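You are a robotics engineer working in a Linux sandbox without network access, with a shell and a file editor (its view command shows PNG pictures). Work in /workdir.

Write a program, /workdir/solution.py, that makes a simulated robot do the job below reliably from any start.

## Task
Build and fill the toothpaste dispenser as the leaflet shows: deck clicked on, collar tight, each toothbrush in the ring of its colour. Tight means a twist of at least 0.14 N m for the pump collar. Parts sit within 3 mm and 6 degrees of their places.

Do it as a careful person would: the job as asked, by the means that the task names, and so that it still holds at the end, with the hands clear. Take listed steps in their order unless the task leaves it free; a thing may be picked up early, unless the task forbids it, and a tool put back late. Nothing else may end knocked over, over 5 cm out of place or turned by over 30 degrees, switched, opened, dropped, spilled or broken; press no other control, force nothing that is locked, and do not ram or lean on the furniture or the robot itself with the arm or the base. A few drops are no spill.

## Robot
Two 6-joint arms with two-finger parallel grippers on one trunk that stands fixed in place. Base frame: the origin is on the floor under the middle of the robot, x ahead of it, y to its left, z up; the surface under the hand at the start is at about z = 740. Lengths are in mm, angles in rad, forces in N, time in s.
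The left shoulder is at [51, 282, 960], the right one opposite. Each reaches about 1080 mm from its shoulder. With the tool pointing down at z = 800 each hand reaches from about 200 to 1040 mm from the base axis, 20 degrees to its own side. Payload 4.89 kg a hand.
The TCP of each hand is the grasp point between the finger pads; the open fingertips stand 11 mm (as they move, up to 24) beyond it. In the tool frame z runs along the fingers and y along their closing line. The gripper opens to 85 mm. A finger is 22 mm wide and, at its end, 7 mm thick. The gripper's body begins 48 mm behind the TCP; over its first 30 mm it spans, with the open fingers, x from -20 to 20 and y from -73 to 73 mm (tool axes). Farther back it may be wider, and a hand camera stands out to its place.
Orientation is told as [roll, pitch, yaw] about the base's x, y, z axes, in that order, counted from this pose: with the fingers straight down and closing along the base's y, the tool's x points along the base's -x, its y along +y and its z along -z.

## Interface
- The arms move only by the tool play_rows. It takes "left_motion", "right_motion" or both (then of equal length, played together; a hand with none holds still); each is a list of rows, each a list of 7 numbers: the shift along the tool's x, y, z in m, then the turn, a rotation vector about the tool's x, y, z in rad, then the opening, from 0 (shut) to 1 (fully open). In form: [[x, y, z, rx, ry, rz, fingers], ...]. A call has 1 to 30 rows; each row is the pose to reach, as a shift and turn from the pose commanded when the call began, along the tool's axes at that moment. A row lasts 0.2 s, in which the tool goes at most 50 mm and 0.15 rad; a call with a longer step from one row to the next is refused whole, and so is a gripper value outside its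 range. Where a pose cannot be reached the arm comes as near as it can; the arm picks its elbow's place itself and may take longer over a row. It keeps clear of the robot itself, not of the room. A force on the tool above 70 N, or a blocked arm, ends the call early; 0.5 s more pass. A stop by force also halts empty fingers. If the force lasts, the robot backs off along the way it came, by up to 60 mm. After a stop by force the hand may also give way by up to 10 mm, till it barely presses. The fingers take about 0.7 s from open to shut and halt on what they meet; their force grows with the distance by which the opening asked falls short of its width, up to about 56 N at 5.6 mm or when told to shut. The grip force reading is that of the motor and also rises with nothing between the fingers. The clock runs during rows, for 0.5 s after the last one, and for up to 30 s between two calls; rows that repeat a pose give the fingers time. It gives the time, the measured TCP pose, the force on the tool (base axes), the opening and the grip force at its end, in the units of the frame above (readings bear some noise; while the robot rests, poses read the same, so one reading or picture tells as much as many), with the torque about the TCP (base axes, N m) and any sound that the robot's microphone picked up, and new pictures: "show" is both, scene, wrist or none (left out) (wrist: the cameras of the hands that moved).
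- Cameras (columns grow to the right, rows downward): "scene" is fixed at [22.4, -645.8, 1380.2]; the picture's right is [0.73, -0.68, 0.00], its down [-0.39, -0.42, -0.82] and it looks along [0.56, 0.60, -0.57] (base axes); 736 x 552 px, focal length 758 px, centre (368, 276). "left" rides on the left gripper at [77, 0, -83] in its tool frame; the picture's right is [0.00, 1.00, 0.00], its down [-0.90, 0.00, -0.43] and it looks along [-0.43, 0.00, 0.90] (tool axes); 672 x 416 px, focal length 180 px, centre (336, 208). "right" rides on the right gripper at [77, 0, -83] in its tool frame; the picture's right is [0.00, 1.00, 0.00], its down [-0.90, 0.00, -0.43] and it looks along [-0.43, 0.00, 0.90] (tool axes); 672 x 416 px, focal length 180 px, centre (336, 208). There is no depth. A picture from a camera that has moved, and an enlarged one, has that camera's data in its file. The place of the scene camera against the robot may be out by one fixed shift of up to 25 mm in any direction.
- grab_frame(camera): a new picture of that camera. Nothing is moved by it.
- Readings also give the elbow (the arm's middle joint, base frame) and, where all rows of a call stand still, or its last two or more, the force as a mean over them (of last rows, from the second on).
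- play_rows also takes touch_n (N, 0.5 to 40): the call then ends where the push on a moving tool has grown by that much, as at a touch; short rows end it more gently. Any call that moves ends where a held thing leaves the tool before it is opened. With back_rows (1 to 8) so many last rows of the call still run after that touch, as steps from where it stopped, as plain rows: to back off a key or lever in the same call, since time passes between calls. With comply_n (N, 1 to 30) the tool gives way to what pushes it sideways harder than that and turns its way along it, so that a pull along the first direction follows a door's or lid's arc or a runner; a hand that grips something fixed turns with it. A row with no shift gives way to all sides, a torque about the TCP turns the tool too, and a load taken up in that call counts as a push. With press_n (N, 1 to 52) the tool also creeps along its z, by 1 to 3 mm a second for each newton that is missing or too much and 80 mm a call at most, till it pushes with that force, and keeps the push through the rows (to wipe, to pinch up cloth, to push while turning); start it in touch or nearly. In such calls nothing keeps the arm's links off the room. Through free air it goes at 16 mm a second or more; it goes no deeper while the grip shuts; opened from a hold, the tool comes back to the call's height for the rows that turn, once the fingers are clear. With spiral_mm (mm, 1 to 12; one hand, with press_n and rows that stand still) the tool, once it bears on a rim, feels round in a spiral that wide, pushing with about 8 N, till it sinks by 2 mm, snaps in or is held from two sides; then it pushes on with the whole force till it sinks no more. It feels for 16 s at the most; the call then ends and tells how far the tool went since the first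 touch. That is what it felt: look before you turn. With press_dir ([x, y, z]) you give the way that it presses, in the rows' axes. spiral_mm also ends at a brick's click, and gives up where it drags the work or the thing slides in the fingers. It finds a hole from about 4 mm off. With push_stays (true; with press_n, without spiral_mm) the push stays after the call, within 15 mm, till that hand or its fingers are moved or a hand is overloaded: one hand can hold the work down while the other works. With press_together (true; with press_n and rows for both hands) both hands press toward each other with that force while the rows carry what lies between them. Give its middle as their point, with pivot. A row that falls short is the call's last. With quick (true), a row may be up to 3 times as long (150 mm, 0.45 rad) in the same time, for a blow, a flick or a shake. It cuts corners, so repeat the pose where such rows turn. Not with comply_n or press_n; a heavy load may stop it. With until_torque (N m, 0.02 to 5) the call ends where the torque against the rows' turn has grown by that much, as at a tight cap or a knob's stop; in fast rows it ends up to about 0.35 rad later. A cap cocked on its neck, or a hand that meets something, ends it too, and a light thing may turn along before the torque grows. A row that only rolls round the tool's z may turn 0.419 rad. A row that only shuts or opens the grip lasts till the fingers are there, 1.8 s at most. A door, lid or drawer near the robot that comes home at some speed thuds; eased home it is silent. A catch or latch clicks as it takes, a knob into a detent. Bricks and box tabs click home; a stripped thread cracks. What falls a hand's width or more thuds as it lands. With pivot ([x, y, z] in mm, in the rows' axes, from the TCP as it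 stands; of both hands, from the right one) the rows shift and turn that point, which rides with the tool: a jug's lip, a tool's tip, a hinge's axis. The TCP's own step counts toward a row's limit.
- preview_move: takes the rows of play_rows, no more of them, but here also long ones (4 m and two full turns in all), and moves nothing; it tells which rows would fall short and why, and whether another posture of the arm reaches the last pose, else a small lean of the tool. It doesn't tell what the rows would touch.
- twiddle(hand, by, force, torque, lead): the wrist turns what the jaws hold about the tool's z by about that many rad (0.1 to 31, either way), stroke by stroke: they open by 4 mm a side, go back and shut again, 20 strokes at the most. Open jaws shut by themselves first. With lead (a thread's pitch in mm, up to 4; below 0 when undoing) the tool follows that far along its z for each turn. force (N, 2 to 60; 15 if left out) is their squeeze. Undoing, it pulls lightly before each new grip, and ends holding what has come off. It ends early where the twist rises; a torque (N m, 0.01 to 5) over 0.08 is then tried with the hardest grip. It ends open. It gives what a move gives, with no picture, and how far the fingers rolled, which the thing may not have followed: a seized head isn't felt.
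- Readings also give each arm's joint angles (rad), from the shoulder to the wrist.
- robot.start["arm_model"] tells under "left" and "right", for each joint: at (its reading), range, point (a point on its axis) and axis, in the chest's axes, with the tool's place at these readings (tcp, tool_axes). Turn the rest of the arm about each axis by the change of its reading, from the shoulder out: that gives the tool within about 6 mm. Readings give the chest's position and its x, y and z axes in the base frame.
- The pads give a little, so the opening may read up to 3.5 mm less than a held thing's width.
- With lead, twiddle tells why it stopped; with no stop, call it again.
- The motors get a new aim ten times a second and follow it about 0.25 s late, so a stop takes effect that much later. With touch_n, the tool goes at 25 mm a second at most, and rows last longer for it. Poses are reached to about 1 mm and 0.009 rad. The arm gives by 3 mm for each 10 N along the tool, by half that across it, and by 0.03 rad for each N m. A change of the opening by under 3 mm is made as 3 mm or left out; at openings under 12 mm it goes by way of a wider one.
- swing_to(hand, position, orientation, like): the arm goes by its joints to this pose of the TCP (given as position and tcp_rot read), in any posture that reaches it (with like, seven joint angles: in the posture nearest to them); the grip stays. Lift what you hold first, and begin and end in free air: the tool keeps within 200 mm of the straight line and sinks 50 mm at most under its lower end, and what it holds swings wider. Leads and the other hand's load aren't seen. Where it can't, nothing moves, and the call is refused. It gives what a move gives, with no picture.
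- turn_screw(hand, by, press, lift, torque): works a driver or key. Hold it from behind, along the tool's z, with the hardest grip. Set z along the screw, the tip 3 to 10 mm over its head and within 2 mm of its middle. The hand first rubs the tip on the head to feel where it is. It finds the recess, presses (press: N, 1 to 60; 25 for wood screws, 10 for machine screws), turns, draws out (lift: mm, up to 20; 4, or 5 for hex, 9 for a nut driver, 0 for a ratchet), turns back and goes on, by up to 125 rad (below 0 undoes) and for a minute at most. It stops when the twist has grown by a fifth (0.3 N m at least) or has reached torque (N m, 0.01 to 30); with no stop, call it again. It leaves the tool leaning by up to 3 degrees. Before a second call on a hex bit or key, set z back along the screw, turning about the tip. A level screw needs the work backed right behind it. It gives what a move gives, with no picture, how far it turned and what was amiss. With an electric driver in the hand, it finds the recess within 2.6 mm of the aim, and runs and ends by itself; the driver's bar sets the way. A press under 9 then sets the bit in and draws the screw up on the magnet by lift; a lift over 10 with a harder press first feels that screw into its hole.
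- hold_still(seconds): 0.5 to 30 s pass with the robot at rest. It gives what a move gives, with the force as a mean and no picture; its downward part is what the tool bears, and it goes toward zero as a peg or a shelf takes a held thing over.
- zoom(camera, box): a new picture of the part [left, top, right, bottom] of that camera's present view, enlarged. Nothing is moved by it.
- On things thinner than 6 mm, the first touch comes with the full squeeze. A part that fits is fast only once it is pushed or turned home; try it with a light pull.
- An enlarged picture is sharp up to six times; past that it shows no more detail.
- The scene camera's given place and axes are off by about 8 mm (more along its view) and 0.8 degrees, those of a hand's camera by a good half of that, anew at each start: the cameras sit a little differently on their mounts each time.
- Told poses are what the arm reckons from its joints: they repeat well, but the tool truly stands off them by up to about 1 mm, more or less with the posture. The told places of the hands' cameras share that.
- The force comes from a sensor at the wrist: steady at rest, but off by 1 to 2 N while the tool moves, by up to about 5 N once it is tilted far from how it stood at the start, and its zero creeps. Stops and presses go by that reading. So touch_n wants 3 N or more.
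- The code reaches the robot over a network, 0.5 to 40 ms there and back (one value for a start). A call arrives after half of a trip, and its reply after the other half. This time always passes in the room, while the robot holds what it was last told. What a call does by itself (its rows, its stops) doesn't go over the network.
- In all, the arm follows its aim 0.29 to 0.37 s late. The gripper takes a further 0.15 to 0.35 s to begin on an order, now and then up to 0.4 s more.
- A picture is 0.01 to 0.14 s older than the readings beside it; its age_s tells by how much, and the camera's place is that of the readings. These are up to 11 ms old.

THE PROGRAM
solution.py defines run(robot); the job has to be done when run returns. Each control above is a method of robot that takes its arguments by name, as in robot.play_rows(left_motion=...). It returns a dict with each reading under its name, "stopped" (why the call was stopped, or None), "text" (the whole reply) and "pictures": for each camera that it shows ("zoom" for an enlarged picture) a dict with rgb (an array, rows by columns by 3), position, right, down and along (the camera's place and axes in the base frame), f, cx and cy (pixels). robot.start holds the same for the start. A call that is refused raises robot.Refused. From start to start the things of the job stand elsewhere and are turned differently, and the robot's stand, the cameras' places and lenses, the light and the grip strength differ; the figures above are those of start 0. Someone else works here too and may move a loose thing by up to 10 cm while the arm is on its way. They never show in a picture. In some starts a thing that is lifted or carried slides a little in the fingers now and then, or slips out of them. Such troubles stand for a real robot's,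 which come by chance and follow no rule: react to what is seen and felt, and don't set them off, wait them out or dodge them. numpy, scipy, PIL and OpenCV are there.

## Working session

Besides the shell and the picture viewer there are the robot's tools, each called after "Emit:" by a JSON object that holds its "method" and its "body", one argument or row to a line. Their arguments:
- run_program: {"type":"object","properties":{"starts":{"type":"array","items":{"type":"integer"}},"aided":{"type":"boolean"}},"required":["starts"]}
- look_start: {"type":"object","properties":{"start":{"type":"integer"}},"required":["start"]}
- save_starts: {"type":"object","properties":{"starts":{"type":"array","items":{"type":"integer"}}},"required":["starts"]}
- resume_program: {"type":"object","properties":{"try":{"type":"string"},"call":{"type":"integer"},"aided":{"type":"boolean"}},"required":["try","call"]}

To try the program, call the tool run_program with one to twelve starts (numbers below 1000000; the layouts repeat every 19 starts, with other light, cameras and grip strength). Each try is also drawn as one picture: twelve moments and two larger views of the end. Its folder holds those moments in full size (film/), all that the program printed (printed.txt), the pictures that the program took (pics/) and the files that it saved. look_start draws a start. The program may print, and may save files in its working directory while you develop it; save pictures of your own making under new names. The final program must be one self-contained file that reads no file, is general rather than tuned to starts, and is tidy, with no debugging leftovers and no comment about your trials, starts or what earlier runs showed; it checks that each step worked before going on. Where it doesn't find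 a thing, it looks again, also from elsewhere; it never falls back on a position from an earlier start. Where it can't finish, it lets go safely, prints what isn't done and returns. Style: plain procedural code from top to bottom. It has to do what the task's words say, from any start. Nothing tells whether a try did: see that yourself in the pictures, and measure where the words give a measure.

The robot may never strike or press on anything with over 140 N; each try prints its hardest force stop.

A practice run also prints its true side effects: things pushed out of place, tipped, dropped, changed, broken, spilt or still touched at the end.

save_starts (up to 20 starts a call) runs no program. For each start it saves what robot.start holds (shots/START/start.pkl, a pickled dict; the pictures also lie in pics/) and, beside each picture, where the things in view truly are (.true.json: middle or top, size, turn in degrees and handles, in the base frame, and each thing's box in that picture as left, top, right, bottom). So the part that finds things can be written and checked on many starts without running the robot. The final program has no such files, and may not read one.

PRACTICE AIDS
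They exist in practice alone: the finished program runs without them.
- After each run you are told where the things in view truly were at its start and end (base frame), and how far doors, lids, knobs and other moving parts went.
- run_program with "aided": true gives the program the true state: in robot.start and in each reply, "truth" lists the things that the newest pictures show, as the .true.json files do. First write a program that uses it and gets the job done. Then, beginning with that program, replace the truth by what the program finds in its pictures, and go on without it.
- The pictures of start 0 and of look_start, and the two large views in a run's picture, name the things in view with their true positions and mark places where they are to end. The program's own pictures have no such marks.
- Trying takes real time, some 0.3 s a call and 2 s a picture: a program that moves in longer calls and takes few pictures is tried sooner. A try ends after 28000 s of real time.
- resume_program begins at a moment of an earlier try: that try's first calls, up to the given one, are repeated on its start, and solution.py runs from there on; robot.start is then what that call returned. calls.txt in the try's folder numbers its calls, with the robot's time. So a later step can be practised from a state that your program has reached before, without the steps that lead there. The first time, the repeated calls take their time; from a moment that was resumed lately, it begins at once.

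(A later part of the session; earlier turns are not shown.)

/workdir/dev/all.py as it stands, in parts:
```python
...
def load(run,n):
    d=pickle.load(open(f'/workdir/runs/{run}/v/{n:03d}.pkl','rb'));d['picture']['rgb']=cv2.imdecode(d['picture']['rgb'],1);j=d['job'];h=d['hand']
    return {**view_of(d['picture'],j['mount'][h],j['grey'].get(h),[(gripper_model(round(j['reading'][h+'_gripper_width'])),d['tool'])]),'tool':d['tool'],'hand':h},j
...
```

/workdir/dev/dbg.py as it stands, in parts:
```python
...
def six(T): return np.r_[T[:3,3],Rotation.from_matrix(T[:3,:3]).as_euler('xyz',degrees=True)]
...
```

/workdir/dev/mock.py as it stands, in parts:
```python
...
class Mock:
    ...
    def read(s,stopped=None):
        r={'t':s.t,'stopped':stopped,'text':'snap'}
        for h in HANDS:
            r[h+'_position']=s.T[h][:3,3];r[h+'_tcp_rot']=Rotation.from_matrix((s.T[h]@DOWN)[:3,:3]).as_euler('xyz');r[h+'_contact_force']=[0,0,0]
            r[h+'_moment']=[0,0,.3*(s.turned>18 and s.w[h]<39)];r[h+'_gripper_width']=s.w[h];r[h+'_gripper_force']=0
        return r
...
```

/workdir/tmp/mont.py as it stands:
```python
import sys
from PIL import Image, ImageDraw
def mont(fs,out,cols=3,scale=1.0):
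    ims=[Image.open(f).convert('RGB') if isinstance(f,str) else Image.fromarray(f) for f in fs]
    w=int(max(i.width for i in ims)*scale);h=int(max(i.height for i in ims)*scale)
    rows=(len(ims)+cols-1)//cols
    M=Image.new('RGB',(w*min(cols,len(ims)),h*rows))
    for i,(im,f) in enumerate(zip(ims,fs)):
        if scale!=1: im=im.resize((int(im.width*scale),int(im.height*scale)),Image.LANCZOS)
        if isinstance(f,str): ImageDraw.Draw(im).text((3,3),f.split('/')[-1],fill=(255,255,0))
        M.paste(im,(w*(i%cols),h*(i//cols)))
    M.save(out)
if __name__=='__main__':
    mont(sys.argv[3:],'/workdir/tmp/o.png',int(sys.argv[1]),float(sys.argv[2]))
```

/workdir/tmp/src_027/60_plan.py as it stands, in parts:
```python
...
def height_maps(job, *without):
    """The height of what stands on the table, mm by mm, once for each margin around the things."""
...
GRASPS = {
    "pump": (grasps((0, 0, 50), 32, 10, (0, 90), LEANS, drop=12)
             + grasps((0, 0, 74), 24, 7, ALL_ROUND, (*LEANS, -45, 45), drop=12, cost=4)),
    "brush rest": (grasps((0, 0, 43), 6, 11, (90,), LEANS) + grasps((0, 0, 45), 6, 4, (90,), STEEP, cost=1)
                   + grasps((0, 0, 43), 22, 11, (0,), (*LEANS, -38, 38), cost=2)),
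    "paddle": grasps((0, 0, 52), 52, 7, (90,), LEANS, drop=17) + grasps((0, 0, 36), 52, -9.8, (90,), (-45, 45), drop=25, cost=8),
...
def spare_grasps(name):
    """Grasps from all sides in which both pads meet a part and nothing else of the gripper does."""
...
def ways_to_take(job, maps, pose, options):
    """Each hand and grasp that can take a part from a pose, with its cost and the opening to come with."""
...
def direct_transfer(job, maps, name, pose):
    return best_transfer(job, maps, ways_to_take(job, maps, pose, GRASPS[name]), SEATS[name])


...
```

```bash
cd /workdir && cat src/80_handle.py src/90_run.py
```

```text
# ---------------------------------------------------------------- taking and placing

GIVE = np.array([0.2, 0.2, 0.48])
SEARCH = [radius * np.array([np.cos(angle), np.sin(angle)])
          for radius, count in ((0, 2), (0.6, 5), (1.3, 9)) for angle in np.arange(count) * 2.4 + np.pi]


def force_on(job, hand):
    return np.array(job["reading"][hand + "_contact_force"])


def ease_off(job, hand, idle):
    """Takes the load off a hand until its force reads as it did when idle."""
    for _ in range(4):
        job["aim"][hand] = tool = tool_pose(job, hand)
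        load = (force_on(job, hand) - idle) @ tool[:3, :3]
        if np.linalg.norm(load) < 2.5:
            return
        move(job, hand, tool @ shift(*(load * GIVE)), 8)


def press_down(job, hand, force):
    """Pushes down firmly, then eases off."""
    idle, aim = force_on(job, hand), job["aim"][hand]
    play(job, hand, [aim] * 15, press_n=force, comply_n=3, press_dir=(-aim[2, :3]).tolist())
    note(job, "pressed", force_on(job, hand), (tool_pose(job, hand) - aim)[:3, 3])  # DEBUG
    ease_off(job, hand, idle)


def advance(job, hand, way, length):
    """Feels ahead against the way, slowly at both ends. Tells whether nothing was met."""
    start = job["aim"][hand]
    steps = [step for k, step in enumerate(np.arange(1.2, length, 1.2)) if step < 5 or step > length - 5 or k % 3 == 0]
    return play(job, hand, [shift(*(-way * step)) @ start for step in [*steps, length]], touch_n=4)


def withdraw(job, hand):
    """Lifts the hand off, and opens it wide on the way."""
    rise(job, hand, 45, 10)
    job["opening"][hand] = OPEN
    rise(job, hand, 20, 6)


def holding(job, hand):
    """Whether the fingers still have the part between them. If not, it has to be looked for."""
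    if job["held"][hand] and job["reading"][hand + "_gripper_width"] < job["opening"][hand] + 1.2:
        name, grip = job["held"][hand]
        pose = tool_pose(job, hand) @ grip
        fall = max(headroom(height_maps(job, name), apply(pose, MODELS[name]["dots"]))[0], 0)
        job["poses"][name], job["held"][hand] = shift(z=-fall) @ pose, None
        job["lost"].add(name)
        withdraw(job, hand)
    return job["held"][hand] is not None


def let_go(job, hand):
    """Opens the fingers a little and lifts the hand off."""
    name, grip = job["held"][hand]
    job["held"][hand] = None
    set_pose(job, name, tool_pose(job, hand) @ grip)
    set_fingers(job, hand, job["reading"][hand + "_gripper_width"] + RELEASE)
    withdraw(job, hand)


def centred(grip, grasp):
    """A part's pose in the hand once the fingers have closed on it, which centres and squares it between them."""
    miss = grip @ grasp["tool"]
    return shift(miss[0, 3], 0, miss[2, 3]) @ turn("y", np.degrees(rotation_vector(miss)[1])) @ inverse(grasp["tool"])


def take(job, name, plan):
    """Grips a part and lifts it, unless it is no longer where it was. Tells whether the hand holds it."""
    hand, grasp = plan["hand"], plan["grasp"]
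    squeeze = 6 if name in ("tube", *BEAKERS) else 12

    def still_there(tolerance):
        believed = job["poses"][name]
        return measure(job, hand, name, STANDING, LOOSE) and max(offset(name, believed, job["poses"][name])) < tolerance

    if not travel(job, hand, shift(z=HOVER) @ job["poses"][name] @ grasp["tool"]):
        job["failed"].append(plan)
        return False
    if not still_there(8):
        return False
    tool = job["poses"][name] @ grasp["tool"]
    if stance_cost(height_maps(job, name), hand, shift(z=0.5) @ tool, (plan["opening"], grasp["width"])) == np.inf:
        return False
    set_fingers(job, hand, plan["opening"])
    settle(job, hand, shift(z=35) @ tool, np.zeros(3), 0.7)
    if move(job, hand, shift(z=-35) @ job["aim"][hand], 4, touch_n=6) and still_there(5):
        width = set_fingers(job, hand, grasp["width"] - squeeze)
        note(job, "gripped", name, width, job["reading"][hand + "_gripper_force"], force_on(job, hand))  # DEBUG
        job["taken at"] = tool_pose(job, hand)
        if job["opening"][hand] + 1.5 < width < grasp["width"] + 3 and move(job, hand, shift(z=10) @ job["aim"][hand], 3, touch_n=7):
            job["held"][hand] = name, centred(inverse(job["taken at"]) @ job["poses"][name], grasp)
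            rise(job, hand, HOVER - 10, 12)
            return holding(job, hand)
        move(job, hand, job["taken at"], 3, touch_n=12)
        set_fingers(job, hand, plan["opening"])
    job["lost"].add(name)
    job["failed"].append(plan)
    withdraw(job, hand)
    return False


def measure_seat(job, hand, seat):
    """Corrects the pose of what a seat belongs to. Tells whether that is still about where it was."""
    if seat["parent"] is None:
        return True
    if not measure(job, hand, "deck" if "deck" in job["built"] else "case", STANDING):
        return False
    if seat["parent"] not in ("case", "deck"):
        measure(job, hand, seat["parent"], SEATED)
        job["lost"].discard(seat["parent"])
    return True


def remaining(job, plan):
    """The tool pose that puts the held part in its seat, the way out of the seat, and how far out the part is."""
    targets, way = seat_poses(job, plan["seat"])
    target, grip = nearest(targets, plan["target"]), job["held"][plan["hand"]][1]
    return target @ inverse(grip), way, (tool_pose(job, plan["hand"]) @ grip - target)[:3, 3] @ way


def bring(job, plan):
    """Carries the held part to the mouth of its seat. Tells whether it got there."""
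    hand, seat = plan["hand"], plan["seat"]
    measure_grip(job, hand)
    if seat is SEATS["deck"]:
        # from right above, the deck would hide the case
        ahead = job["poses"]["case"][:3, 1] * np.sign(job["poses"]["case"][0, 1])
        if not (travel(job, hand, shift(*(70 * UP - 130 * ahead)) @ remaining(job, plan)[0]) and measure_seat(job, hand, seat)):
            return False
    goal, way, _ = remaining(job, plan)
    return travel(job, hand, shift(*(way * (seat["depth"] + 5) + 12 * UP)) @ goal)


def feel_in(job, plan):
    """Feels the held part into its seat, trying a little aside where it meets the rim. Tells whether it went in."""
    hand, seat = plan["hand"], plan["seat"]
    drop = plan["grasp"]["drop"] if seat["parent"] else 0
    for aside in SEARCH:
        if not (holding(job, hand) and (seat is SEATS["deck"] or measure_seat(job, hand, seat))):
            return False
        measure_grip(job, hand)
        (goal, way, left), grip = remaining(job, plan), job["held"][hand][1]
        note(job, "insert", job["held"][hand][0], aside, "left", round(left, 2), "off", (tool_pose(job, hand) @ grip - goal @ grip)[:3, 3])  # DEBUG
        if left < max(drop, seat["snug"]) + 2:
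            return True
        level = way[2] < 0.5
        if level and left < seat["depth"] - 3:
            advance(job, hand, way, min(left - drop, 26))
            continue
        out = min(left, seat["depth"]) + 2.5
        if out > left:
            move(job, hand, shift(*(way * (out - left))) @ job["aim"][hand])
        across = unit(np.cross(way, UP if level else goal[:3, 1]))
        step = np.r_[way * out + aside @ [np.cross(across, way), across], 0.007 * aside[0] * UP]
        settle(job, hand, nudged(goal, step, apply(goal @ grip, seat["nose"])), apply(grip, seat["nose"]))
        advance(job, hand, way, 8 if level else out - (drop or -1.5))
    return False


def transfer(job, name, plan):
    """Takes a part and puts it into the seat of a plan, or else back."""
    hand = plan["hand"]
    note(job, "=== transfer", name, hand, round(plan["cost"], 1), plan["opening"], six(plan["grasp"]["tool"]), plan["seat"]["parent"])  # DEBUG
    if not take(job, name, plan):
        return
    origin = job["taken at"] @ job["held"][hand][1]
    if name in HOMES:
        job["homes"].setdefault(name, origin)
    back = {**plan, "seat": resting_place(origin, HOME_DEPTH if name in HOMES else 5), "target": origin}
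    for attempt in (plan, plan, back):
        if bring(job, attempt) and feel_in(job, attempt):
            if attempt["seat"] is SEATS["deck"]:
                press_down(job, hand, 35)
                measure_grip(job, hand)
                note(job, "left", remaining(job, plan)[2])  # DEBUG
            let_go(job, hand)
        if not holding(job, hand):
            return
        job["failed"].append(plan)
        _, way, left = remaining(job, attempt)
        move(job, hand, shift(*(way * max(attempt["seat"]["depth"] + 5 - left, 0))) @ job["aim"][hand], 8)
        find_lost(job)


def put_aside(job, name, *clear):
    """Puts a part down elsewhere on the table. Tells whether there was a way to."""
    plan = best_stopover(job, name, *clear)
    if plan:
        transfer(job, name, plan)
    return plan is not None


def easiest(job, options, openings, *stances):
    """The hand and the one of the grasps that best suit all (maps, pose of the part) stances, or two Nones."""
    choices = [(sum(stance_cost(maps, hand, pose @ grasp["tool"], np.add(grasp["width"], openings)) for maps, pose in stances)
                + grasp["cost"] + parked(job, hand), hand, grasp) for hand in HANDS for grasp in options
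               if all(joints(hand, shift(z=35) @ pose @ grasp["tool"]) is not None for _, pose in stances)]
    return min([(np.inf, None, None), *choices], key=lambda choice: choice[0])[1:]


def slide_case(job, site):
    """Takes the case by a wall and slides it to a site, unless it is no longer where it was. Tells whether there was a way to."""
    believed, after = job["poses"]["case"], {**job, "poses": dict(job["poses"])}
    set_pose(after, "case", site)
    hand, grasp = easiest(job, CASE_WALLS, (16,), (height_maps(job), believed), (height_maps(after), site))
    note(job, "=== slide case", hand, six(inverse(believed) @ site))  # DEBUG
    if (hand and travel(job, hand, shift(z=35) @ believed @ grasp["tool"]) and measure(job, hand, "case", STANDING)
            and max(offset("case", believed, job["poses"]["case"])) < 5):
        tool = job["poses"]["case"] @ grasp["tool"]
        set_fingers(job, hand, 20)
        if move(job, hand, shift(z=25) @ tool, 10) and move(job, hand, tool, 4, touch_n=6) and 1.5 < set_fingers(job, hand, 0) < 7:
            grip = inverse(tool_pose(job, hand)) @ job["poses"]["case"]
            move(job, hand, site @ grasp["tool"], 3, touch_n=12)
            set_pose(job, "case", shift(z=TABLE) @ ground_plan(tool_pose(job, hand) @ grip))
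        set_fingers(job, hand, 20)
        withdraw(job, hand)
        measure(job, hand, "case", STANDING)
    return hand is not None


def lying_in(job, area):
    """The loose parts that reach into an area, which is given by dots on the table."""
    return [name for name in SEATS if name not in job["built"]
            and headroom(height_maps({"poses": {name: job["poses"][name]}}), area)[1] < -2]


def make_room(job, name):
    """Puts the highest of the loose parts around a part aside. Tells whether there was one."""
    around = lathe([(radius, TABLE) for radius in range(20, 121, 10)], *middle_of(job, name)[:2], 64).reshape(-1, 3)
    neighbours = sorted(lying_in(job, around), key=lambda other: -middle_of(job, other)[2])
    return any(put_aside(job, other, around) for other in neighbours if other != name)


def move_toward_seat(job, name):
    """Makes the next move that brings a part nearer to its seat. Tells whether there was one."""
    if name == "drawer":
        site = case_site(job)
        stays = site is job["poses"]["case"]
        if obstacles := [other for other in lying_in(job, floor_plan(site)) if other != name or not stays]:
            return any(put_aside(job, other, floor_plan(site)) for other in obstacles)
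        if not stays:
            return slide_case(job, site)
    if plan := direct_transfer(job, height_maps(job, name), name, job["poses"][name]):
        transfer(job, name, plan)
        return True
    return put_aside(job, name) or make_room(job, name)


# ---------------------------------------------------------------- the whole job

def new_job(robot):
    job = {"robot": robot, "reading": robot.start, "poses": {}, "homes": {}, "built": set(), "lost": set(), "clicked": False,
           "held": dict.fromkeys(HANDS), "opening": dict.fromkeys(HANDS, OPEN), "aim": {},
           "mount": dict.fromkeys(HANDS, np.eye(4)), "lens": {}, "grey": {}}
    for hand in HANDS:
        picture = robot.grab_frame(camera=hand)["pictures"][hand]
        job["aim"][hand] = tool_pose(job, hand)
        job["lens"][hand] = {"place": inverse(job["aim"][hand]) @ camera_pose(picture), "f": picture["f"],
                             "centre": np.array([picture["cx"], picture["cy"]]), "size": np.array(picture["rgb"].shape[1::-1])}
    return job


def get_ready(job):
    """Calibrates the cameras and finds all things. Gives what went wrong, or None."""
    for hand in HANDS:
        move(job, hand, raised(hand, job["aim"][hand], LOOKOUT))
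    for hand in HANDS:
        if not any((attempt == 0 and "deck" in job["poses"] or find_deck(job)) and calibrate(job, hand) for attempt in range(3)):
            return "the deck was not found"
    missing = take_stock(job)
    return "not found: " + ", ".join(missing) if missing else None


def install(job, name):
    """Brings a part into its seat, starting over from where things are when a step fails. Tells whether it is in."""
    job["failed"], failures = [], 0
    for _ in range(14):
        if any(job["held"].values()) or not find_lost(job):
            break
        if entered(job, name) and (failures < 2 or name in ("drawer", "collar")):
            job["built"].add(name)
            if finish(job, name):
                return True
            failures += 1
        else:
            job["built"].discard(name)
            if not move_toward_seat(job, name):
                break
            failures = 0
    job["built"].discard(name)
    return False


def build(job):
    """Puts the parts in, in the order of the leaflet, and looks the loose ones over at the end. Gives what went wrong, or None."""
    job["built"].add("case")
    for _ in range(3):
        for name in [name for name in SEATS if name not in job["built"]]:
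            checkpoint(job, name)  # DEBUG
            job["clicked"] = False
            if not install(job, name):
                return f"the {name} could not be put in"
            if name == "deck" and not job["clicked"]:
                print("The deck is pressed fully down, but no click was heard.")
        checkpoint(job, "inspection")  # DEBUG
        displaced = {name for name in ("soap", *BEAKERS, "tube", *BRUSHES) if not in_place(job, name)}
        if not displaced:
            return None
        job["built"] -= displaced
    return "some parts do not stay in their places"


def stand_down(job):
    """Sets whatever a hand still holds down where it was taken, and takes both hands clear."""
    for hand in HANDS:
        if holding(job, hand) and travel(job, hand, shift(z=HOVER) @ job["taken at"]):
            move(job, hand, job["taken at"], 4, touch_n=4)
            let_go(job, hand)
    for hand in HANDS:
        travel(job, hand, PARKED[hand])


def run(robot):
    job = new_job(robot)
    try:
        trouble = get_ready(job) or build(job)
    except robot.Refused as refusal:
        trouble = f"the robot refused a call ({refusal})"
    stand_down(job)
    if trouble:
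        print(f"Stopped: {trouble}. Not done: {', '.join(name for name in SEATS if name not in job['built'])}.")
    else:
        print("The dispenser is built and filled.")
```

```bash
cd /workdir && cat src/85_finish.py src/20_parts.py; tail -8 runs/027_start59/calls.txt | cut -c1-250; tail -8 runs/027_start62/calls.txt | cut -c1-250; tail -5 runs/027_start59/printed.txt | cut -c1-250;  tail -5 runs/027_start62/printed.txt | cut -c1-250
```

```text
# ---------------------------------------------------------------- pushing home, tightening and checking

TIGHT = 0.18


def own_seat(job, name):
    """The pose of a part in its seat, the way out of the seat, and how far out the part is."""
    targets, way = seat_poses(job, SEATS[name])
    target = nearest(targets, job["poses"][name])
    return target, way, (job["poses"][name] - target)[:3, 3] @ way


def entered(job, name):
    """Whether a part is at least some way into its seat."""
    target, way, left = own_seat(job, name)
    distance, angle = offset(name, job["poses"][name], shift(*(way * left)) @ target)
    return left < SEATS[name]["depth"] - 1 and distance < 8 and angle < 12


def push_home(job, name):
    """Pushes a part home with the fingertips. Tells whether they got there."""
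    maps, (target, way, left) = height_maps(job, name), own_seat(job, name)
    start = shift(*(way * (max(left, 0) + 5)))
    hand, push = easiest(job, PUSHES[name], (0,), (maps, target), (maps, start @ target))
    if not hand:
        make_room(job, name)
        return False
    goal, home = target @ push["tool"], False
    job["opening"][hand] = push["width"]
    if travel(job, hand, shift(z=15) @ start @ goal) and move(job, hand, start @ goal, 3, touch_n=4):
        advance(job, hand, way, max(left, 0) + 5.7)
        if SEATS[name]["snug"]:
            press_down(job, hand, 50)
        left = (tool_pose(job, hand) - goal)[:3, 3] @ way
        job["poses"][name], home = shift(*(way * left)) @ target, abs(left) < 2
        note(job, "pushed", hand, push["cost"], left)  # DEBUG
        move(job, hand, shift(*(3 * way)) @ job["aim"][hand])
    withdraw(job, hand)
    if not home:
        measure_seat(job, hand, SEATS[name])
    return home


def square(job, name, pinches, spare):
    """Centres and squares a part in its seat by closing the fingers round it. Tells whether they closed that far."""
    target = own_seat(job, name)[0]
    hand, pinch = easiest(job, pinches, (0, spare), (height_maps(job, name), target))
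    if not hand:
        return False
    tool, closed = target @ pinch["tool"], False
    job["opening"][hand] = pinch["width"] + spare
    if travel(job, hand, shift(z=20) @ tool):
        settle(job, hand, shift(z=16) @ tool, np.zeros(3), 0.4)
        if move(job, hand, shift(z=-16) @ job["aim"][hand], 3, touch_n=4):
            set_fingers(job, hand, pinch["width"] + 7)
            closed = set_fingers(job, hand, pinch["width"] + 0.6) < pinch["width"] + 3
            note(job, "pinch", job["reading"][hand + "_gripper_width"], job["reading"][hand + "_gripper_force"], force_on(job, hand))  # DEBUG
            set_fingers(job, hand, pinch["width"] + 12)
    withdraw(job, hand)
    return closed


def widest_arc(job, middle):
    """The hand and the longest run of tool poses, 10 degrees apart, through which it can turn about a spot."""
    maps, arcs = height_maps(job, "collar"), []
    for hand in HANDS:
        tools = [shift(*middle) @ DOWN @ turn("z", angle) for angle in range(0, 360, 10)]
        free = [stance_cost(maps, hand, tool, (38 + RELEASE,)) < np.inf and abs(joints(hand, tool)[5]) < 2.6
                and joints(hand, shift(z=HOVER) @ tool) is not None for tool in tools]
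        for is_free, run in itertools.groupby(zip(tools * 2, free * 2), key=lambda pair: pair[1]):
            if is_free:
                arcs.append((hand, [tool for tool, _ in run]))
    return max(arcs, key=lambda arc: len(arc[1]) - 10 * parked(job, arc[0]), default=(None, []))


def twist_on(job, hand):
    """The torque against a clockwise turn about the tool's axis, as a mean of a few readings."""
    moments = []
    for _ in range(3):
        job["reading"] = job["robot"].hold_still(seconds=0.5)
        moments.append(job["reading"][hand + "_moment"])
    return -np.mean(moments, axis=0) @ job["aim"][hand][:3, 2]


def roll(job, hand, degrees, pace, **options):
    start = job["aim"][hand]
    angles = np.linspace(0, degrees, int(abs(degrees) / pace) + 2)[1:]
    return play(job, hand, [start @ turn("z", angle) for angle in angles], **options)


def twist_tight(job, hand, idle):
    """Turns on in small steps until the twist has stayed high enough. Tells whether it did."""
    twists = [0.0, 0.0]
    for _ in range(20):
        roll(job, hand, 2, 2)
        twists.append(twist_on(job, hand) - idle)
        if np.mean(twists[-3:]) > TIGHT:
            note(job, "final twist", np.round(twists[2:], 2))  # DEBUG
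            return True
    note(job, "no twist", np.round(twists[2:], 2))  # DEBUG
    return False


def tighten(job):
    """Screws the collar down stroke by stroke, then twists it tight. Tells whether it felt tight."""
    target, _, left = own_seat(job, "collar")
    hand, arc = widest_arc(job, (target @ GRASPS["collar"][0]["tool"])[:3, 3])
    if len(arc) < 9:
        return False
    first, stroke, tight = shift(z=max(left, 0)) @ arc[0], 10 * (len(arc) - 6), False
    job["opening"][hand] = 38 + RELEASE
    if travel(job, hand, shift(z=25) @ first) and move(job, hand, first, 3, touch_n=5):
        for _ in range(1500 // stroke + 2):
            idle_force, idle_twist = force_on(job, hand), twist_on(job, hand)
            if abs(set_fingers(job, hand, 26) - 38) > 3:
                break
            tight = not roll(job, hand, stroke, 4, press_n=6, until_torque=0.07) and twist_tight(job, hand, idle_twist)
            note(job, "stroke", stroke, (tool_pose(job, hand) - arc[0])[:3, 3], force_on(job, hand))  # DEBUG
            ease_off(job, hand, idle_force)
            set_fingers(job, hand, 38 + RELEASE)
            if tight:
                break
            roll(job, hand, -((heading(first) - heading(job["aim"][hand]) + 10) % 360 - 10), 7.5)
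    withdraw(job, hand)
    if not tight and measure_seat(job, hand, SEATS["collar"]):
        measure(job, hand, "collar", LOOSE)
    return tight


def seen_in_seat(job, hand, name):
    """Looks, from where a hand stands, whether a part sits in its seat."""
    job["poses"][name] = own_seat(job, name)[0]
    if not (measure_seat(job, hand, SEATS[name]) and measure(job, hand, name, PLACED, LOOSE)):
        return False
    target = own_seat(job, name)[0]
    distance, angle = offset(name, job["poses"][name], target)
    note(job, "placed", name, distance, angle)  # DEBUG
    if distance > 3 or angle > 5:
        return False
    job["poses"][name] = target
    return True


def in_place(job, name):
    """Looks whether a part sits in its seat, and again from the clearest sides if it does not seem to."""
    if seen_in_seat(job, min(HANDS, key=lambda hand: parked(job, hand)), name):
        return True
    dots = apply(job["poses"][name], MODELS[name]["dots"][:200])
    stands = sorted(viewpoints(job, dots.mean(0), 25), key=lambda stand: hidden(view_from(job, *stand)["eye"], dots, others(job, name)).mean())
    return any(travel(job, hand, tool) and seen_in_seat(job, hand, name) for hand, tool in stands[:2])


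def finish(job, name):
    """Brings a part that has entered its seat all the way home. Tells whether that was felt and seen."""
    if name == "collar":
        felt = tighten(job)
    elif name in PUSHES:
        felt = push_home(job, name)
    else:
        felt = all(square(job, name, *pinch) for pinch in PINCHES.get(name, []))
    return felt and in_place(job, name)
# ---------------------------------------------------------------- the things on the table

BRUSHES = ("red brush", "yellow brush", "green brush", "blue brush")
BEAKERS = ("first beaker", "second beaker")
ROUND = ("collar", *BEAKERS)
RING_X = {name: -96.0 + 34 * k for k, name in enumerate(BRUSHES)}
RING_Y = 40.0
DECK_TOP = 12.0


def rim(z0, z1, thickness):
    return [(0, z0), (0, z1), (thickness, z1), (thickness, z0)]


def case_model():
    walls = [box(-118, 118, -63, 63, 0, 4), box(-118, 118, 59, 63, 0, 62),
             box(-118, -114, -62.9, 62.9, 0, 61.9), box(114, 118, -62.9, 62.9, 0, 61.9),
             box(-118, -97.2, -63, -59, 0, 62), box(-97.2, -54.8, -63, -59, 0, 12),
             box(-54.8, 31.2, -63, -59, 0, 62), box(31.2, 88.8, -63, -59, 35, 62), box(88.8, 118, -63, -59, 0, 62)]
    sockets = [prism(19.5, 19.5, 2, rim(1, 22, 3), -76, -22), prism(67.5, 17.5, 2, rim(1, 12, 3), -45, 40)]
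    runners = [box(28.4, 31.2, -60, 4.2, 1, 16), box(88.8, 91.6, -60, 4.2, 1, 16), box(31.2, 88.8, 1.4, 4.2, 1, 16)]
    slot = [box(-105.7, -102.7, -60, -51, 1, 54), box(-49.3, -46.3, -60, -51, 1, 54),
            box(-105.7, -97, -53.1, -50.1, 1, 54), box(-55, -46.3, -53.1, -50.1, 1, 54)]
    return part(*[("plain", solid) for solid in walls + sockets + runners + slot])


def deck_model():
    rings = [(name.split()[0], lathe([(11.5, 12), (11.5, 12.4), (6.2, 12.4), (6.2, 12)], x, RING_Y, 24))
             for name, x in RING_X.items()]
    plate = [prism(118, 63, 4, [(0, 6), (0, 12)]), box(-113, 113, -58, 58, 0, 6),
             prism(45, 3, 1.5, filleted(8, 32, 1.5), -3, 13), prism(34.5, 28.5, 2, rim(11, 18, 2.8), 2, -28),
             *[lathe([(25.7, 11), (25.7, 19), (23.2, 19), (23.2, 11)], 84, y) for y in (-31, 31)]]
    return part(*[("plain", solid) for solid in plate], *rings, ("any", lathe([(12.5, 11), (12.5, 12.01)], -76, -22)))


def brush_model(colour):
    handle = [(5.5, 0), (5.5, 75), (6.3, 88), (6.5, 99), (5.7, 116), (3.1, 135)]
    return part((colour, lathe(handle, corners=20)), ("plain", lathe([(3, 130), (3, 158)], corners=20)),
                ("plain", prism(6, 2.5, 2.4, filleted(156, 186, 2.4))), ("any", box(-4.8, 4.8, -11.5, 0, 159, 183)))


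def tube_model(squash=1.0):
    """The toothpaste tube, narrowed by a factor in and after a grip."""
    def body(*heights):
        return [(16 + 9 * share, 16 - 15 * share ** 2, z) for z in heights for share in [(z - 29.6) / 117.4]]

    solids = [("plain", lathe([(5, 0), (6, 1), (6, 23), *body(29.6, 53)])), ("label", lathe(body(53, 77, 100, 124))),
              ("plain", lathe(body(124, 147))), ("plain", box(-25, 25, -1, 1, 147, 155))]
    return part(*[(colour, solid * (squash, 1, 1)) for colour, solid in solids])


MODELS = {
    "case": case_model(),
    "deck": deck_model(),
    "pump": part(("teal", prism(16, 16, 4, filleted(0, 58, 4))),
                 ("plain", lathe([(12, 57), (12, 81), (11, 82), (7.8, 82), (6.4, 80.6), (6.4, 60)]))),
    "brush rest": part(("azure", prism(64, 14, 3, [(0, 0), (0, 15)])), ("azure", prism(3, 11, 1.5, filleted(5, 54, 1.5))),
                       *[("any", lathe([(6.5, 14), (6.5, 15.01)], x, 0, 24)) for x in (-51, -17, 17, 51)]),
    "paddle": part(("plain", prism(26, 2.2, 0.8, [(0.8, 0), (0, 0.8), (0, 56.2), (0.8, 57)]))),
    "drawer": part(("plain", prism(28, 32, 3.5, [(0, 0), (0, 30), (2.8, 30), (2.8, 3)])),
                   ("plain", prism(7, 10.3, 3, filleted(5, 25, 3), 0, -39.7))),
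    "collar": part(("plain", lathe([(12.4, 0), (19, 0), (19, 17), (12.6, 17), (12.4, 0)])[1:-1])),
    "soap holder": part(("plain", prism(31, 25, 5.5, [(0, 0), (0, 16), (2.9, 16), (2.9, 4)]))),
    "soap": part(("yellow", prism(26, 19, 8, filleted(0, 24, 8)))),
    "tube": tube_model(),
    "paddle block": part(("wood", prism(40, 70, 4, [(0, 0), (0, 30)]))),
    "brush block": part(("wood", prism(90, 25, 4, [(0, 0), (0, 40)]))),
    "leaflet": part(("paper", capped([box(-210, 210, 0.546 * z - 95, 0.546 * z - 93, z, z)[1] for z in range(0, 261, 10)])),
                    ("any", box(-210, 210, -92, 95, 0, 2))),
    **{name: part(("pale", lathe([(21.7, 0), (27, 78), (25, 78), (19.8, 3)]))) for name in BEAKERS},
    **{name: brush_model(name.split()[0]) for name in BRUSHES},
}
DENTED_TUBES = [tube_model(squash) for squash in (1, 0.96, 0.92)]
BRISTLE_TIPS = list(itertools.product((-3, 0, 3), (-8, -10), (162, 171, 180)))
PADDLE_RIBS = mesh([("plain", box(-12, 12, -2.7, -2.2, z - 0.6, z + 0.6)) for z in (23.1, 28.5, 33.9)])

# the blocks in which some parts stand at first, and their possible poses there
HOMES = {"paddle": ("paddle block", [turn("z", yaw) @ shift(0, -45, 4) for yaw in (0, 180)]),
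         **{name: ("brush block", [turn("z", yaw) @ shift(45 * k - 67.5, 0, 4) for k in range(4) for yaw in (0, 180)])
            for name in BRUSHES}}


def lying(name, rotation, height=0.0):
    """A part turned over and resting at a height above the table."""
    return shift(z=TABLE + height - apply(rotation, MODELS[name]["faces"])[..., 2].min()) @ rotation


# how things lie on the table at first, and how else they may lie after a fall
ATTITUDES = {**{name: [] if name in HOMES else [shift(z=TABLE)] for name in MODELS},
             "tube": [shift(z=TABLE + 13.3) @ turn("x", 97.2) @ shift(z=-77.5)]}
TOPPLINGS = {**dict.fromkeys(("pump", "brush rest", "collar", "soap"), [turn("x", 90)]),
             "paddle": [turn("x", 90), turn("x", -90)],
             "drawer": [turn("x", -90), turn("y", 90), turn("y", -90), DOWN],
             "soap holder": [turn("x", 90), DOWN],
             **dict.fromkeys(BEAKERS, [turn("x", 86.1), DOWN]),
             **dict.fromkeys(BRUSHES, [turn("x", 87.9), *[turn("x", 89.5) @ turn("z", roll) for roll in (-76, 76, 180)]])}
FALLEN = {name: [lying(name, rotation) for rotation in TOPPLINGS.get(name, [])] for name in MODELS}
SEARCH_ORDER = ("case", "leaflet", "paddle block", "brush block", "paddle", *BRUSHES, *BEAKERS,
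                "tube", "pump", "brush rest", "soap", "drawer", "soap holder", "collar")

91 203.7 s play_rows
92 203.8 s zoom
93 204.5 s zoom
94 220.9 s play_rows
95 224.6 s play_rows
96 225.9 s hold_still
97 226.9 s play_rows
98 229.6 s play_rows
282 516.2 s play_rows
283 518.0 s play_rows
284 519.6 s play_rows
285 519.6 s zoom
286 520.5 s zoom
287 529.3 s play_rows
288 531.5 s play_rows
289 534.1 s play_rows
Stopped: the brush rest could not be put in. Not done: brush rest, paddle, drawer, deck, collar, soap holder, soap, first beaker, second beaker, tube, red brush, yellow brush, green brush, blue brush.
Stopped: the collar could not be put in. Not done: collar, soap holder, soap, first beaker, second beaker, tube, red brush, yellow brush, green brush, blue brush.
```

```bash
cd /workdir && cat dev/all.py dev/dbg.py dev/mock.py dev/m.py; ls runs/027_start59 runs/027_start59/cp runs/027_start59/film
```

```text
import glob,sys,pickle,time
for f in sorted(glob.glob('/workdir/src/*.py'))+['/workdir/dev/dbg.py']: exec(compile(open(f).read(),f,'exec'))
sys.path.insert(0,'/workdir/tmp')
from mont import mont
def load(run,n):
    d=pickle.load(open(f'/workdir/runs/{run}/v/{n:03d}.pkl','rb'));d['picture']['rgb']=cv2.imdecode(d['picture']['rgb'],1);j=d['job'];h=d['hand']
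    return {**view_of(d['picture'],j['mount'][h],j['grey'].get(h),[(gripper_model(round(j['reading'][h+'_gripper_width'])),d['tool'])]),'tool':d['tool'],'hand':h},j
PAL=np.array([(220,220,220),(150,220,220),(120,130,90),(110,70,50),(220,160,80),(255,255,0),(255,0,0),(0,255,0),(0,0,255),(0,140,120),(60,160,255),(0,0,0)],np.uint8)

import warnings as _w;_w.filterwarnings("ignore",message="Gimbal")
import pickle as _pickle, time as _time, os as _os, json as _json, glob as _glob
np.set_printoptions(precision=2,suppress=True,linewidth=200)
_N=[0]
def six(T): return np.r_[T[:3,3],Rotation.from_matrix(T[:3,:3]).as_euler('xyz',degrees=True)]
def note(job,*a):
    with open('log.txt','a') as f: print(f"[{job['reading']['t']:.0f}s c{_time.process_time():.0f}]",*a,file=f)
def draw(v,bodies,others=()):
    im=(255*(np.clip(v['rgb'],0,255)/255)**.8).astype(np.uint8)
    for i,(m,T) in enumerate(bodies):
        n,s=contour(m,T,v,bodies[:i]+bodies[i+1:]+list(others))
        for u in project(v,apply(T,edge_points(m,n,s))): im[int(round(u[1])):int(round(u[1]))+1,int(round(u[0]))]=(255,0,255)
    return im
def keep_picture(job,hand,picture,tool):
    _N[0]+=1;_os.makedirs('v',exist_ok=True)
    p=dict(picture);p['rgb']=cv2.imencode('.jpg',p['rgb'],[cv2.IMWRITE_JPEG_QUALITY,97,cv2.IMWRITE_JPEG_SAMPLING_FACTOR,cv2.IMWRITE_JPEG_SAMPLING_FACTOR_444])[1]
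    j={k:v for k,v in job.items() if k not in('robot','reading','views','free')};j['reading']={k:v for k,v in job['reading'].items() if k not in('pictures','arm_model')}
    _pickle.dump(dict(picture=p,hand=hand,tool=tool,job=j),open(f'v/{_N[0]:03d}.pkl','wb'))
def show_fit(job,name,view,pose,found):
    old=job['poses'].get(name,pose);m=MODELS[name]['middle']
    note(job,f'  fit#{_N[0]}',name,np.round(found,2),'d',apply(pose,m)-apply(old,m),np.degrees(rotation_vector(pose@inverse(old))))
    im=draw(view,[(MODELS[name],pose)],others(job,name));cv2.putText(im,f'{_N[0]} {name} {np.round(found,2)}',(5,20),0,0.7,(255,255,0),2)
    cv2.imwrite(f'v/{_N[0]:03d}.jpg',im[...,::-1],[cv2.IMWRITE_JPEG_QUALITY,92,cv2.IMWRITE_JPEG_SAMPLING_FACTOR,cv2.IMWRITE_JPEG_SAMPLING_FACTOR_444])
_NAMES={'dispenser case':'case','brush rest':'brush rest','paste pump':'pump','push paddle':'paddle','floss drawer':'drawer','mint toothpaste':'tube','small beaker':'first beaker','soap holder':'soap holder','amber soap':'soap','top deck':'deck','pump collar':'collar',**{c+' toothbrush':c+' brush' for c in('red','yellow','green','blue')}}
def true_poses(items):
    P={}
    for t in items:
        n=_NAMES.get(t['name'])
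        if n is None: continue
        c=t['centre']
        if n=='tube': T=shift(c[0],c[1],753)@turn('z',t['yaw'])@turn('x',97.2)@shift(0,0,-77.5)
        else: T=shift(*c)@turn('z',t['yaw'])@shift(*-MODELS[n]['middle']);T[2,3]=t['foot_top_z'][0]
        if n=='first beaker' and n in P and np.linalg.norm((P[n]-T)[:3,3])>20: n='second beaker'
        P[n]=T
    if 'paddle' in P: P['paddle block']=P['paddle']@shift(0,45,-4)
    for k,c in enumerate(('yellow','blue','red','green')):
        if c+' brush' in P: P['brush block']=P[c+' brush']@shift(67.5-45*k,0,-4)
    return P
def layout_truth(s):
    items=[]
    for d in _glob.glob('/workdir/shots/*'):
        if int(d.split('/')[-1])%19==s%19:
            for f in _glob.glob(d+'/pics/*.true.json'):
                j=_json.load(open(f));items+=j if isinstance(j,list) else j['things']
    f=f'/workdir/runs/009_start{s%19}/truth.pkl'
    if _os.path.exists(f): items+=_pickle.load(open(f,'rb'))
    return true_poses(items)
RESUME=None
def checkpoint(job,name):
    j={k:v for k,v in job.items() if k not in('robot','reading')}
    _os.makedirs('cp',exist_ok=True);_pickle.dump(j,open(f'cp/{name}.pkl','wb'));note(job,'## checkpoint',name,'t',job['reading']['t'])
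def restore(job):
    if not RESUME: return False
    job.update(_pickle.load(open(f'/workdir/runs/{RESUME[0]}/cp/{RESUME[1]}.pkl','rb')));return True
def extra_text(r):
    return ' | '.join(l for l in r['text'].split('\n') if not l.startswith(('t:','left_','right_','chest','truth','left joints allow','right joints allow')) and l.strip()).split('; the commanded')[0].replace('the force on the tool changed by as much as was asked','touch')[:400]
def heard(job,hand):
    x=extra_text(job['reading'])
    if x: note(job,'   >',x)
def show_search(job,name,views,spot,pose,support):
    note(job,f'  search#{_N[0]}',len(views),name,round(support,2),'spot',spot[:2],'middle',apply(pose,MODELS[name]['middle']),six(pose)[3:])
    im=np.hstack([draw(v,[(MODELS[name],pose)],others(job,*job['lost'])) for v in views])
    cv2.imwrite(f'v/{_N[0]:03d}.jpg',im[...,::-1],[cv2.IMWRITE_JPEG_QUALITY,92,cv2.IMWRITE_JPEG_SAMPLING_FACTOR,cv2.IMWRITE_JPEG_SAMPLING_FACTOR_444])
# kinematic dry run: real planning and motion code, perfect perception and contacts
exec(open('/workdir/dev/all.py').read())
class Mock:
    class Refused(Exception): pass
    def __init__(s,job): s.job=job;s.T={h:job['aim'][h].copy() for h in HANDS};s.w={h:85. for h in HANDS};s.t=0;s.width=0;s.turned=0
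    def read(s,stopped=None):
        r={'t':s.t,'stopped':stopped,'text':'snap'}
        for h in HANDS:
            r[h+'_position']=s.T[h][:3,3];r[h+'_tcp_rot']=Rotation.from_matrix((s.T[h]@DOWN)[:3,:3]).as_euler('xyz');r[h+'_contact_force']=[0,0,0]
            r[h+'_moment']=[0,0,.3*(s.turned>18 and s.w[h]<39)];r[h+'_gripper_width']=s.w[h];r[h+'_gripper_force']=0
        return r
    def hold_still(s,seconds): s.t+=seconds;return s.read()
    def play_rows(s,**k):
        h='left' if 'left_motion' in k else 'right';B=s.T[h];assert len(k[h+'_motion'])<=30
        for r in k[h+'_motion']:
            T=B@nudged(np.eye(4),np.r_[np.array(r[:3])*1000,r[3:6]],np.zeros(3));d=inverse(s.T[h])@T
            assert np.linalg.norm(d[:3,3])<=50 and np.linalg.norm(rotation_vector(d))<=.15,('step',six(d))
            if joints(h,T) is None: s.job.setdefault('unreach',set()).add(s.job.get('now'))
            s.T[h]=T;s.t+=.2
            w=r[6]*85;s.w[h]=max(w,s.width) if s.w[h]>=s.width-1e-6 else w
            if 'until_torque' in k:
                s.turned+=np.linalg.norm(rotation_vector(d))
                if s.turned>18: return s.read('torque')
        s.t+=.5;return s.read()
LOG=[]
def note(job,*a):
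    if a[0]=='=== transfer' and (a[3]>3.5 or not a[-1]): LOG.append(f"{a[1][:3]}{'' if a[-1] else '*'}:{a[2][0]}{a[3]:.0f}")
    if a[0]=='pushed' and a[2]: LOG.append(f'P{a[1][0]}{a[2]:.0f}')
    if a[0]=='=== slide case': LOG.append(f'SLIDE{a[1] and a[1][0]}{a[2][[0,1,5]].round()}')
    if a[0]=='stroke' and a[1]<150 and f'S{a[1]}' not in LOG: LOG.append(f'S{a[1]}')
def checkpoint(job,name): job['now']=name
def measure(job,hand,name,*a): job['lost'].discard(name);return True
def measure_grip(job,hand): return True
def heard(job,hand): pass
def inspect(job): return []
def face_right(*a): return True
_take,_push,_tighten,_route=take,push_home,tighten,route
def take(job,name,plan): job['robot'].width=plan['grasp']['width'];return _take(job,name,plan)
def push_home(job,name): job['robot'].width=0;return _push(job,name)
_square,_slide=square,slide_case
def square(job,*a): job['robot'].width=0;return _square(job,*a)
def slide_case(job,*a): job['robot'].width=4;return _slide(job,*a)
def find_again(job,name): LOG.append('FIND');job['lost'].discard(name);return True
def tighten(job): job['robot'].width=38;return _tighten(job)
def route(job,hand,goal):
    r=_route(job,hand,goal)
    if r is None: LOG.append('NOROUTE')
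    return r
def dry(job):
    job['robot']=Mock(job);job['reading']=job['robot'].read();job['built']=set();job['clicked']=True;job['homes']={};LOG.clear();t=time.time()
    r=build(job);stand_down(job);return f"{' '.join(LOG)} | {r} {job.get('unreach','')} {job['robot'].t:.0f}s cpu{time.time()-t:.0f}"
BASE=pickle.load(open('/workdir/runs/025_start8/cp/pump.pkl','rb'))
import copy
def stock(s):
    fs=sorted(f for f in glob.glob('/workdir/runs/*/cp/pump.pkl') if int(f.split('start')[1].split('/')[0].split('_')[0])%19==s)
    if not fs: return None
    j=pickle.load(open(fs[-1],'rb'))
    if int(fs[-1].split('/')[3][:3])<26:
        p=j['poses']['leaflet']@shift(0,95,0);j['poses']['leaflet']=p@turn('z',180) if p[0,1]<0 else p
    return j
def random_layout(seed):
    r=np.random.default_rng(seed);U=r.uniform;j=copy.deepcopy(BASE);x0=U(310,520);yc=U(-165,45);P=j['poses']={}
    j['table']=np.array([[x0,yc-680],[x0+695,yc+680]])
    def hull(n,T): return cv2.convexHull(apply(T,MODELS[n]['faces']).reshape(-1,3)[:,:2].astype(np.float32))
    def gap(a,b): return min(-cv2.pointPolygonTest(q,tuple(map(float,p[0])),True) for u,q in((a,b),(b,a)) for p in u) if cv2.intersectConvexConvex(a,b)[0]==0 else -1
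    def put(n,f,att=None):
        for _ in range(500):
            x,y,yaw=f();T=shift(x,y)@turn('z',yaw)@(ATTITUDES[n][0])
            h=hull(n,T)
            if h[:,0,0].min()>x0+10 and all(gap(h,hull(m,Q))>22 for m,Q in P.items()): P[n]=T;return
        raise ValueError
    try:
        put('leaflet',lambda:(x0+95+U(398,468),yc+U(-120,80),-90+U(-13,13)))
        put('case',lambda:(x0+U(220,300),yc+U(-65,90),r.choice([-90,90],p=[.6,.4])+U(-25,25)))
        put('deck',lambda:(x0+U(65,130),yc+U(-60,75),-90+U(-8,8)))
        put('brush block',lambda:(x0+U(300,370),yc-U(150,350),-90+U(-30,30)))
        put('paddle block',lambda:(x0+U(95,300),yc+U(360,450),-90+U(-30,30)))
        for n in('tube','brush rest','drawer','pump','collar'): put(n,lambda:(x0+U(40,450),yc+U(120,500),U(0,360)))
        for n in(*BEAKERS,'soap holder','soap'): put(n,lambda:(x0+U(40,440),yc-U(100,500),U(0,360)))
    except ValueError: return random_layout(seed+100000)
    P['paddle']=P['paddle block']@shift(0,-45,4)
    for k,c in enumerate(('yellow','blue','red','green')): P[c+' brush']=P['brush block']@shift(45*k-67.5,0,4)
    return j
if __name__=='__main__':
    for s in map(int,sys.argv[1:]):
        j=stock(s) if s<19 else random_layout(s)
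        if j: print(s,six(j['poses']['case'])[[0,1,5]].round(),dry(j),flush=True)
_EARLY=['pump','brush rest','paddle','drawer','deck'];_LATE=['collar','soap holder','soap',*BEAKERS,'tube','red brush','green brush']
DROPS={None:_EARLY+['soap','tube','yellow brush'],13:_LATE,14:_LATE,17:_LATE,18:_LATE};FORCE=[18]

_START=int(_os.getcwd().split('start')[-1].split('_')[0]);_R=np.random.default_rng(_START+int(_os.getcwd().split('/')[-1][:3])*1000)
_DROPS=set(DROPS.get(_START,DROPS[None]));_play,_install,_site=play,install,case_site
def play(job,hand,poses,**o):
    h=job['held'][hand]
    if h and h[0] in _DROPS and len(poses)>10 and not o and np.linalg.norm((poses[-1]-job['poses']['case'])[:2,3])<170 and np.linalg.norm((poses[0]-poses[-1])[:2,3])>60:
        _DROPS.discard(h[0]);d=_R.uniform(5,130)
        k=next(i for i,p in enumerate(poses) if np.linalg.norm((p-poses[-1])[:2,3])<d)
        if not _play(job,hand,poses[:k+1]): return False
        w=job['opening'][hand];note(job,'!!! DROP',h[0],apply(job['aim'][hand]@h[1],MODELS[h[0]]['middle']));set_fingers(job,hand,w+30);set_fingers(job,hand,w);return False
    return _play(job,hand,poses,**o)
def install(job,name):
    if SEATS[name]['parent'] in job.setdefault('skipped',set()) or not _install(job,name):
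        note(job,'!!! GAVE UP',name);print('gave up',name);job['skipped'].add(name);job['lost'].clear()
        if any(job['held'].values()): return False
    return not(name==BRUSHES[-1] and job['skipped'])
def case_site(job):
    if _START in FORCE and 'site' not in job:
        maps=height_maps(job,"case",*(set(SEATS)-set(BRUSHES)))
        job['site']=next(s for x,y in((65,0),(-65,0),(50,40),(-50,40),(0,62)) if headroom(maps,floor_plan(s:=job['poses']['case']@shift(x,y)))[1]>-2)
    return job['site'] if _START in FORCE and offset('case',job['site'],job['poses']['case'])[0]>10 else _site(job)
runs/027_start59:
calls.txt
cp
film
film.png
log.txt
pics
printed.txt
solution.py
v

runs/027_start59/cp:
brush rest.pkl
pump.pkl

runs/027_start59/film:
00_0s.png
01_14s.png
02_29s.png
03_49s.png
04_65s.png
05_77s.png
06_94s.png
07_104s.png
08_145s.png
09_173s.png
10_196s.png
11_230s.png
```

```bash
cd /workdir && export OMP_NUM_THREADS=1 && cat > tmp/d1.py <<'E'
exec(open('/workdir/dev/all.py').read())
for run,name in (('027_start59','brush rest'),('027_start62','collar')):
    job=pickle.load(open(f'/workdir/runs/{run}/cp/{name}.pkl','rb'));job['failed']=[]
    print(run,job['table'],job['built'],job['lost'],job['held'])
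    for n,p in job['poses'].items(): print('  ',n,six(p))
    maps=height_maps(job,name)
    takes=ways_to_take(job,maps,job['poses'][name],GRASPS[name]);print(len(takes),[(t['hand'],round(t['cost'],1)) for t in takes[:5]])
    print(direct_transfer(job,maps,name,job['poses'][name]))
    takes=ways_to_take(job,maps,job['poses'][name],spare_grasps(name));print(len(takes))
E
python tmp/d1.py
```

```text
027_start59 [[ 510. -835.]
 [1205.  515.]] {'pump', 'case'} set() {'left': None, 'right': None}
   deck [ 605.09 -142.43  740.      0.22    0.01  -92.48]
   case [ 777.02 -164.8   740.      0.      0.    -96.9 ]
   leaflet [ 911.47 -283.18  740.      0.      0.    101.34]
   paddle block [753.5  255.7  740.     0.     0.   -99.12]
   brush block [ 809.15 -404.28  740.      0.      0.    -71.7 ]
   paddle [708.92 263.03 744.     0.     0.   -99.33]
   red brush [ 815.77 -425.55  744.      0.      0.    -66.24]
   yellow brush [ 787.79 -340.51  744.      0.      0.    -75.43]
   green brush [ 830.4  -468.04  744.      0.      0.    -77.45]
   blue brush [ 801.59 -382.75  744.      0.      0.    -64.21]
   first beaker [ 850.04 -594.65  740.      0.      0.   -121.6 ]
   second beaker [ 688.22 -471.18  740.      0.      0.    159.66]
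   tube [666.54 159.62 763.01  97.2    0.   -11.62]
   pump [764.3  -86.71 744.     0.     0.   173.1 ]
   brush rest [983.52  39.45 740.     0.     0.    56.3 ]
   soap [ 658.08 -387.12  740.      0.      0.    153.59]
   drawer [770.12  18.07 740.     0.     0.   -93.28]
   soap holder [ 561.5  -433.3   740.      0.      0.     17.57]
   collar [553.73  68.59 740.     0.     0.     6.64]
8 [('left', np.float64(1.6)), ('left', np.float64(1.9)), ('left', np.float64(2.4)), ('left', np.float64(2.6)), ('left', np.float64(3.3))]
None
8
027_start62 [[ 360. -685.]
 [1055.  665.]] {'pump', 'drawer', 'deck', 'paddle', 'case', 'brush rest'} set() {'left': None, 'right': None}
   deck [593.53  15.46 796.     0.     0.   -85.7 ]
   case [593.53  15.46 740.     0.     0.   -85.7 ]
   leaflet [ 941.97   -1.48  740.      0.      0.   -101.03]
   paddle block [497.46 369.07 740.     0.     0.   -93.73]
   brush block [ 680.13 -330.21  740.      0.      0.    -60.99]
   paddle [531.93  87.04 744.     0.     0.   -85.7 ]
   red brush [ 691.08 -350.12  744.      0.      0.    -59.82]
   yellow brush [ 647.17 -271.41  744.      0.      0.    -58.67]
   green brush [ 713.06 -389.35  744.      0.      0.    -58.7 ]
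   blue brush [ 669.13 -310.77  744.      0.      0.    -56.56]
   first beaker [ 412.3  -110.67  740.      0.      0.    124.51]
   second beaker [ 544.72 -194.3   740.      0.      0.    -72.06]
   tube [707.18  34.8  763.01  97.2    0.   179.94]
   pump [565.89  89.59 744.     0.     0.    94.3 ]
   brush rest [630.04  63.33 744.     0.     0.   -85.7 ]
   soap [ 427.65 -362.15  740.      0.      0.      6.18]
   drawer [567.12 -46.7  744.     0.     0.   -85.7 ]
   soap holder [ 491.34 -294.88  740.      0.      0.    179.51]
   collar [849.89  53.99 740.     0.     0.   -11.53]
0 []
None
0
```

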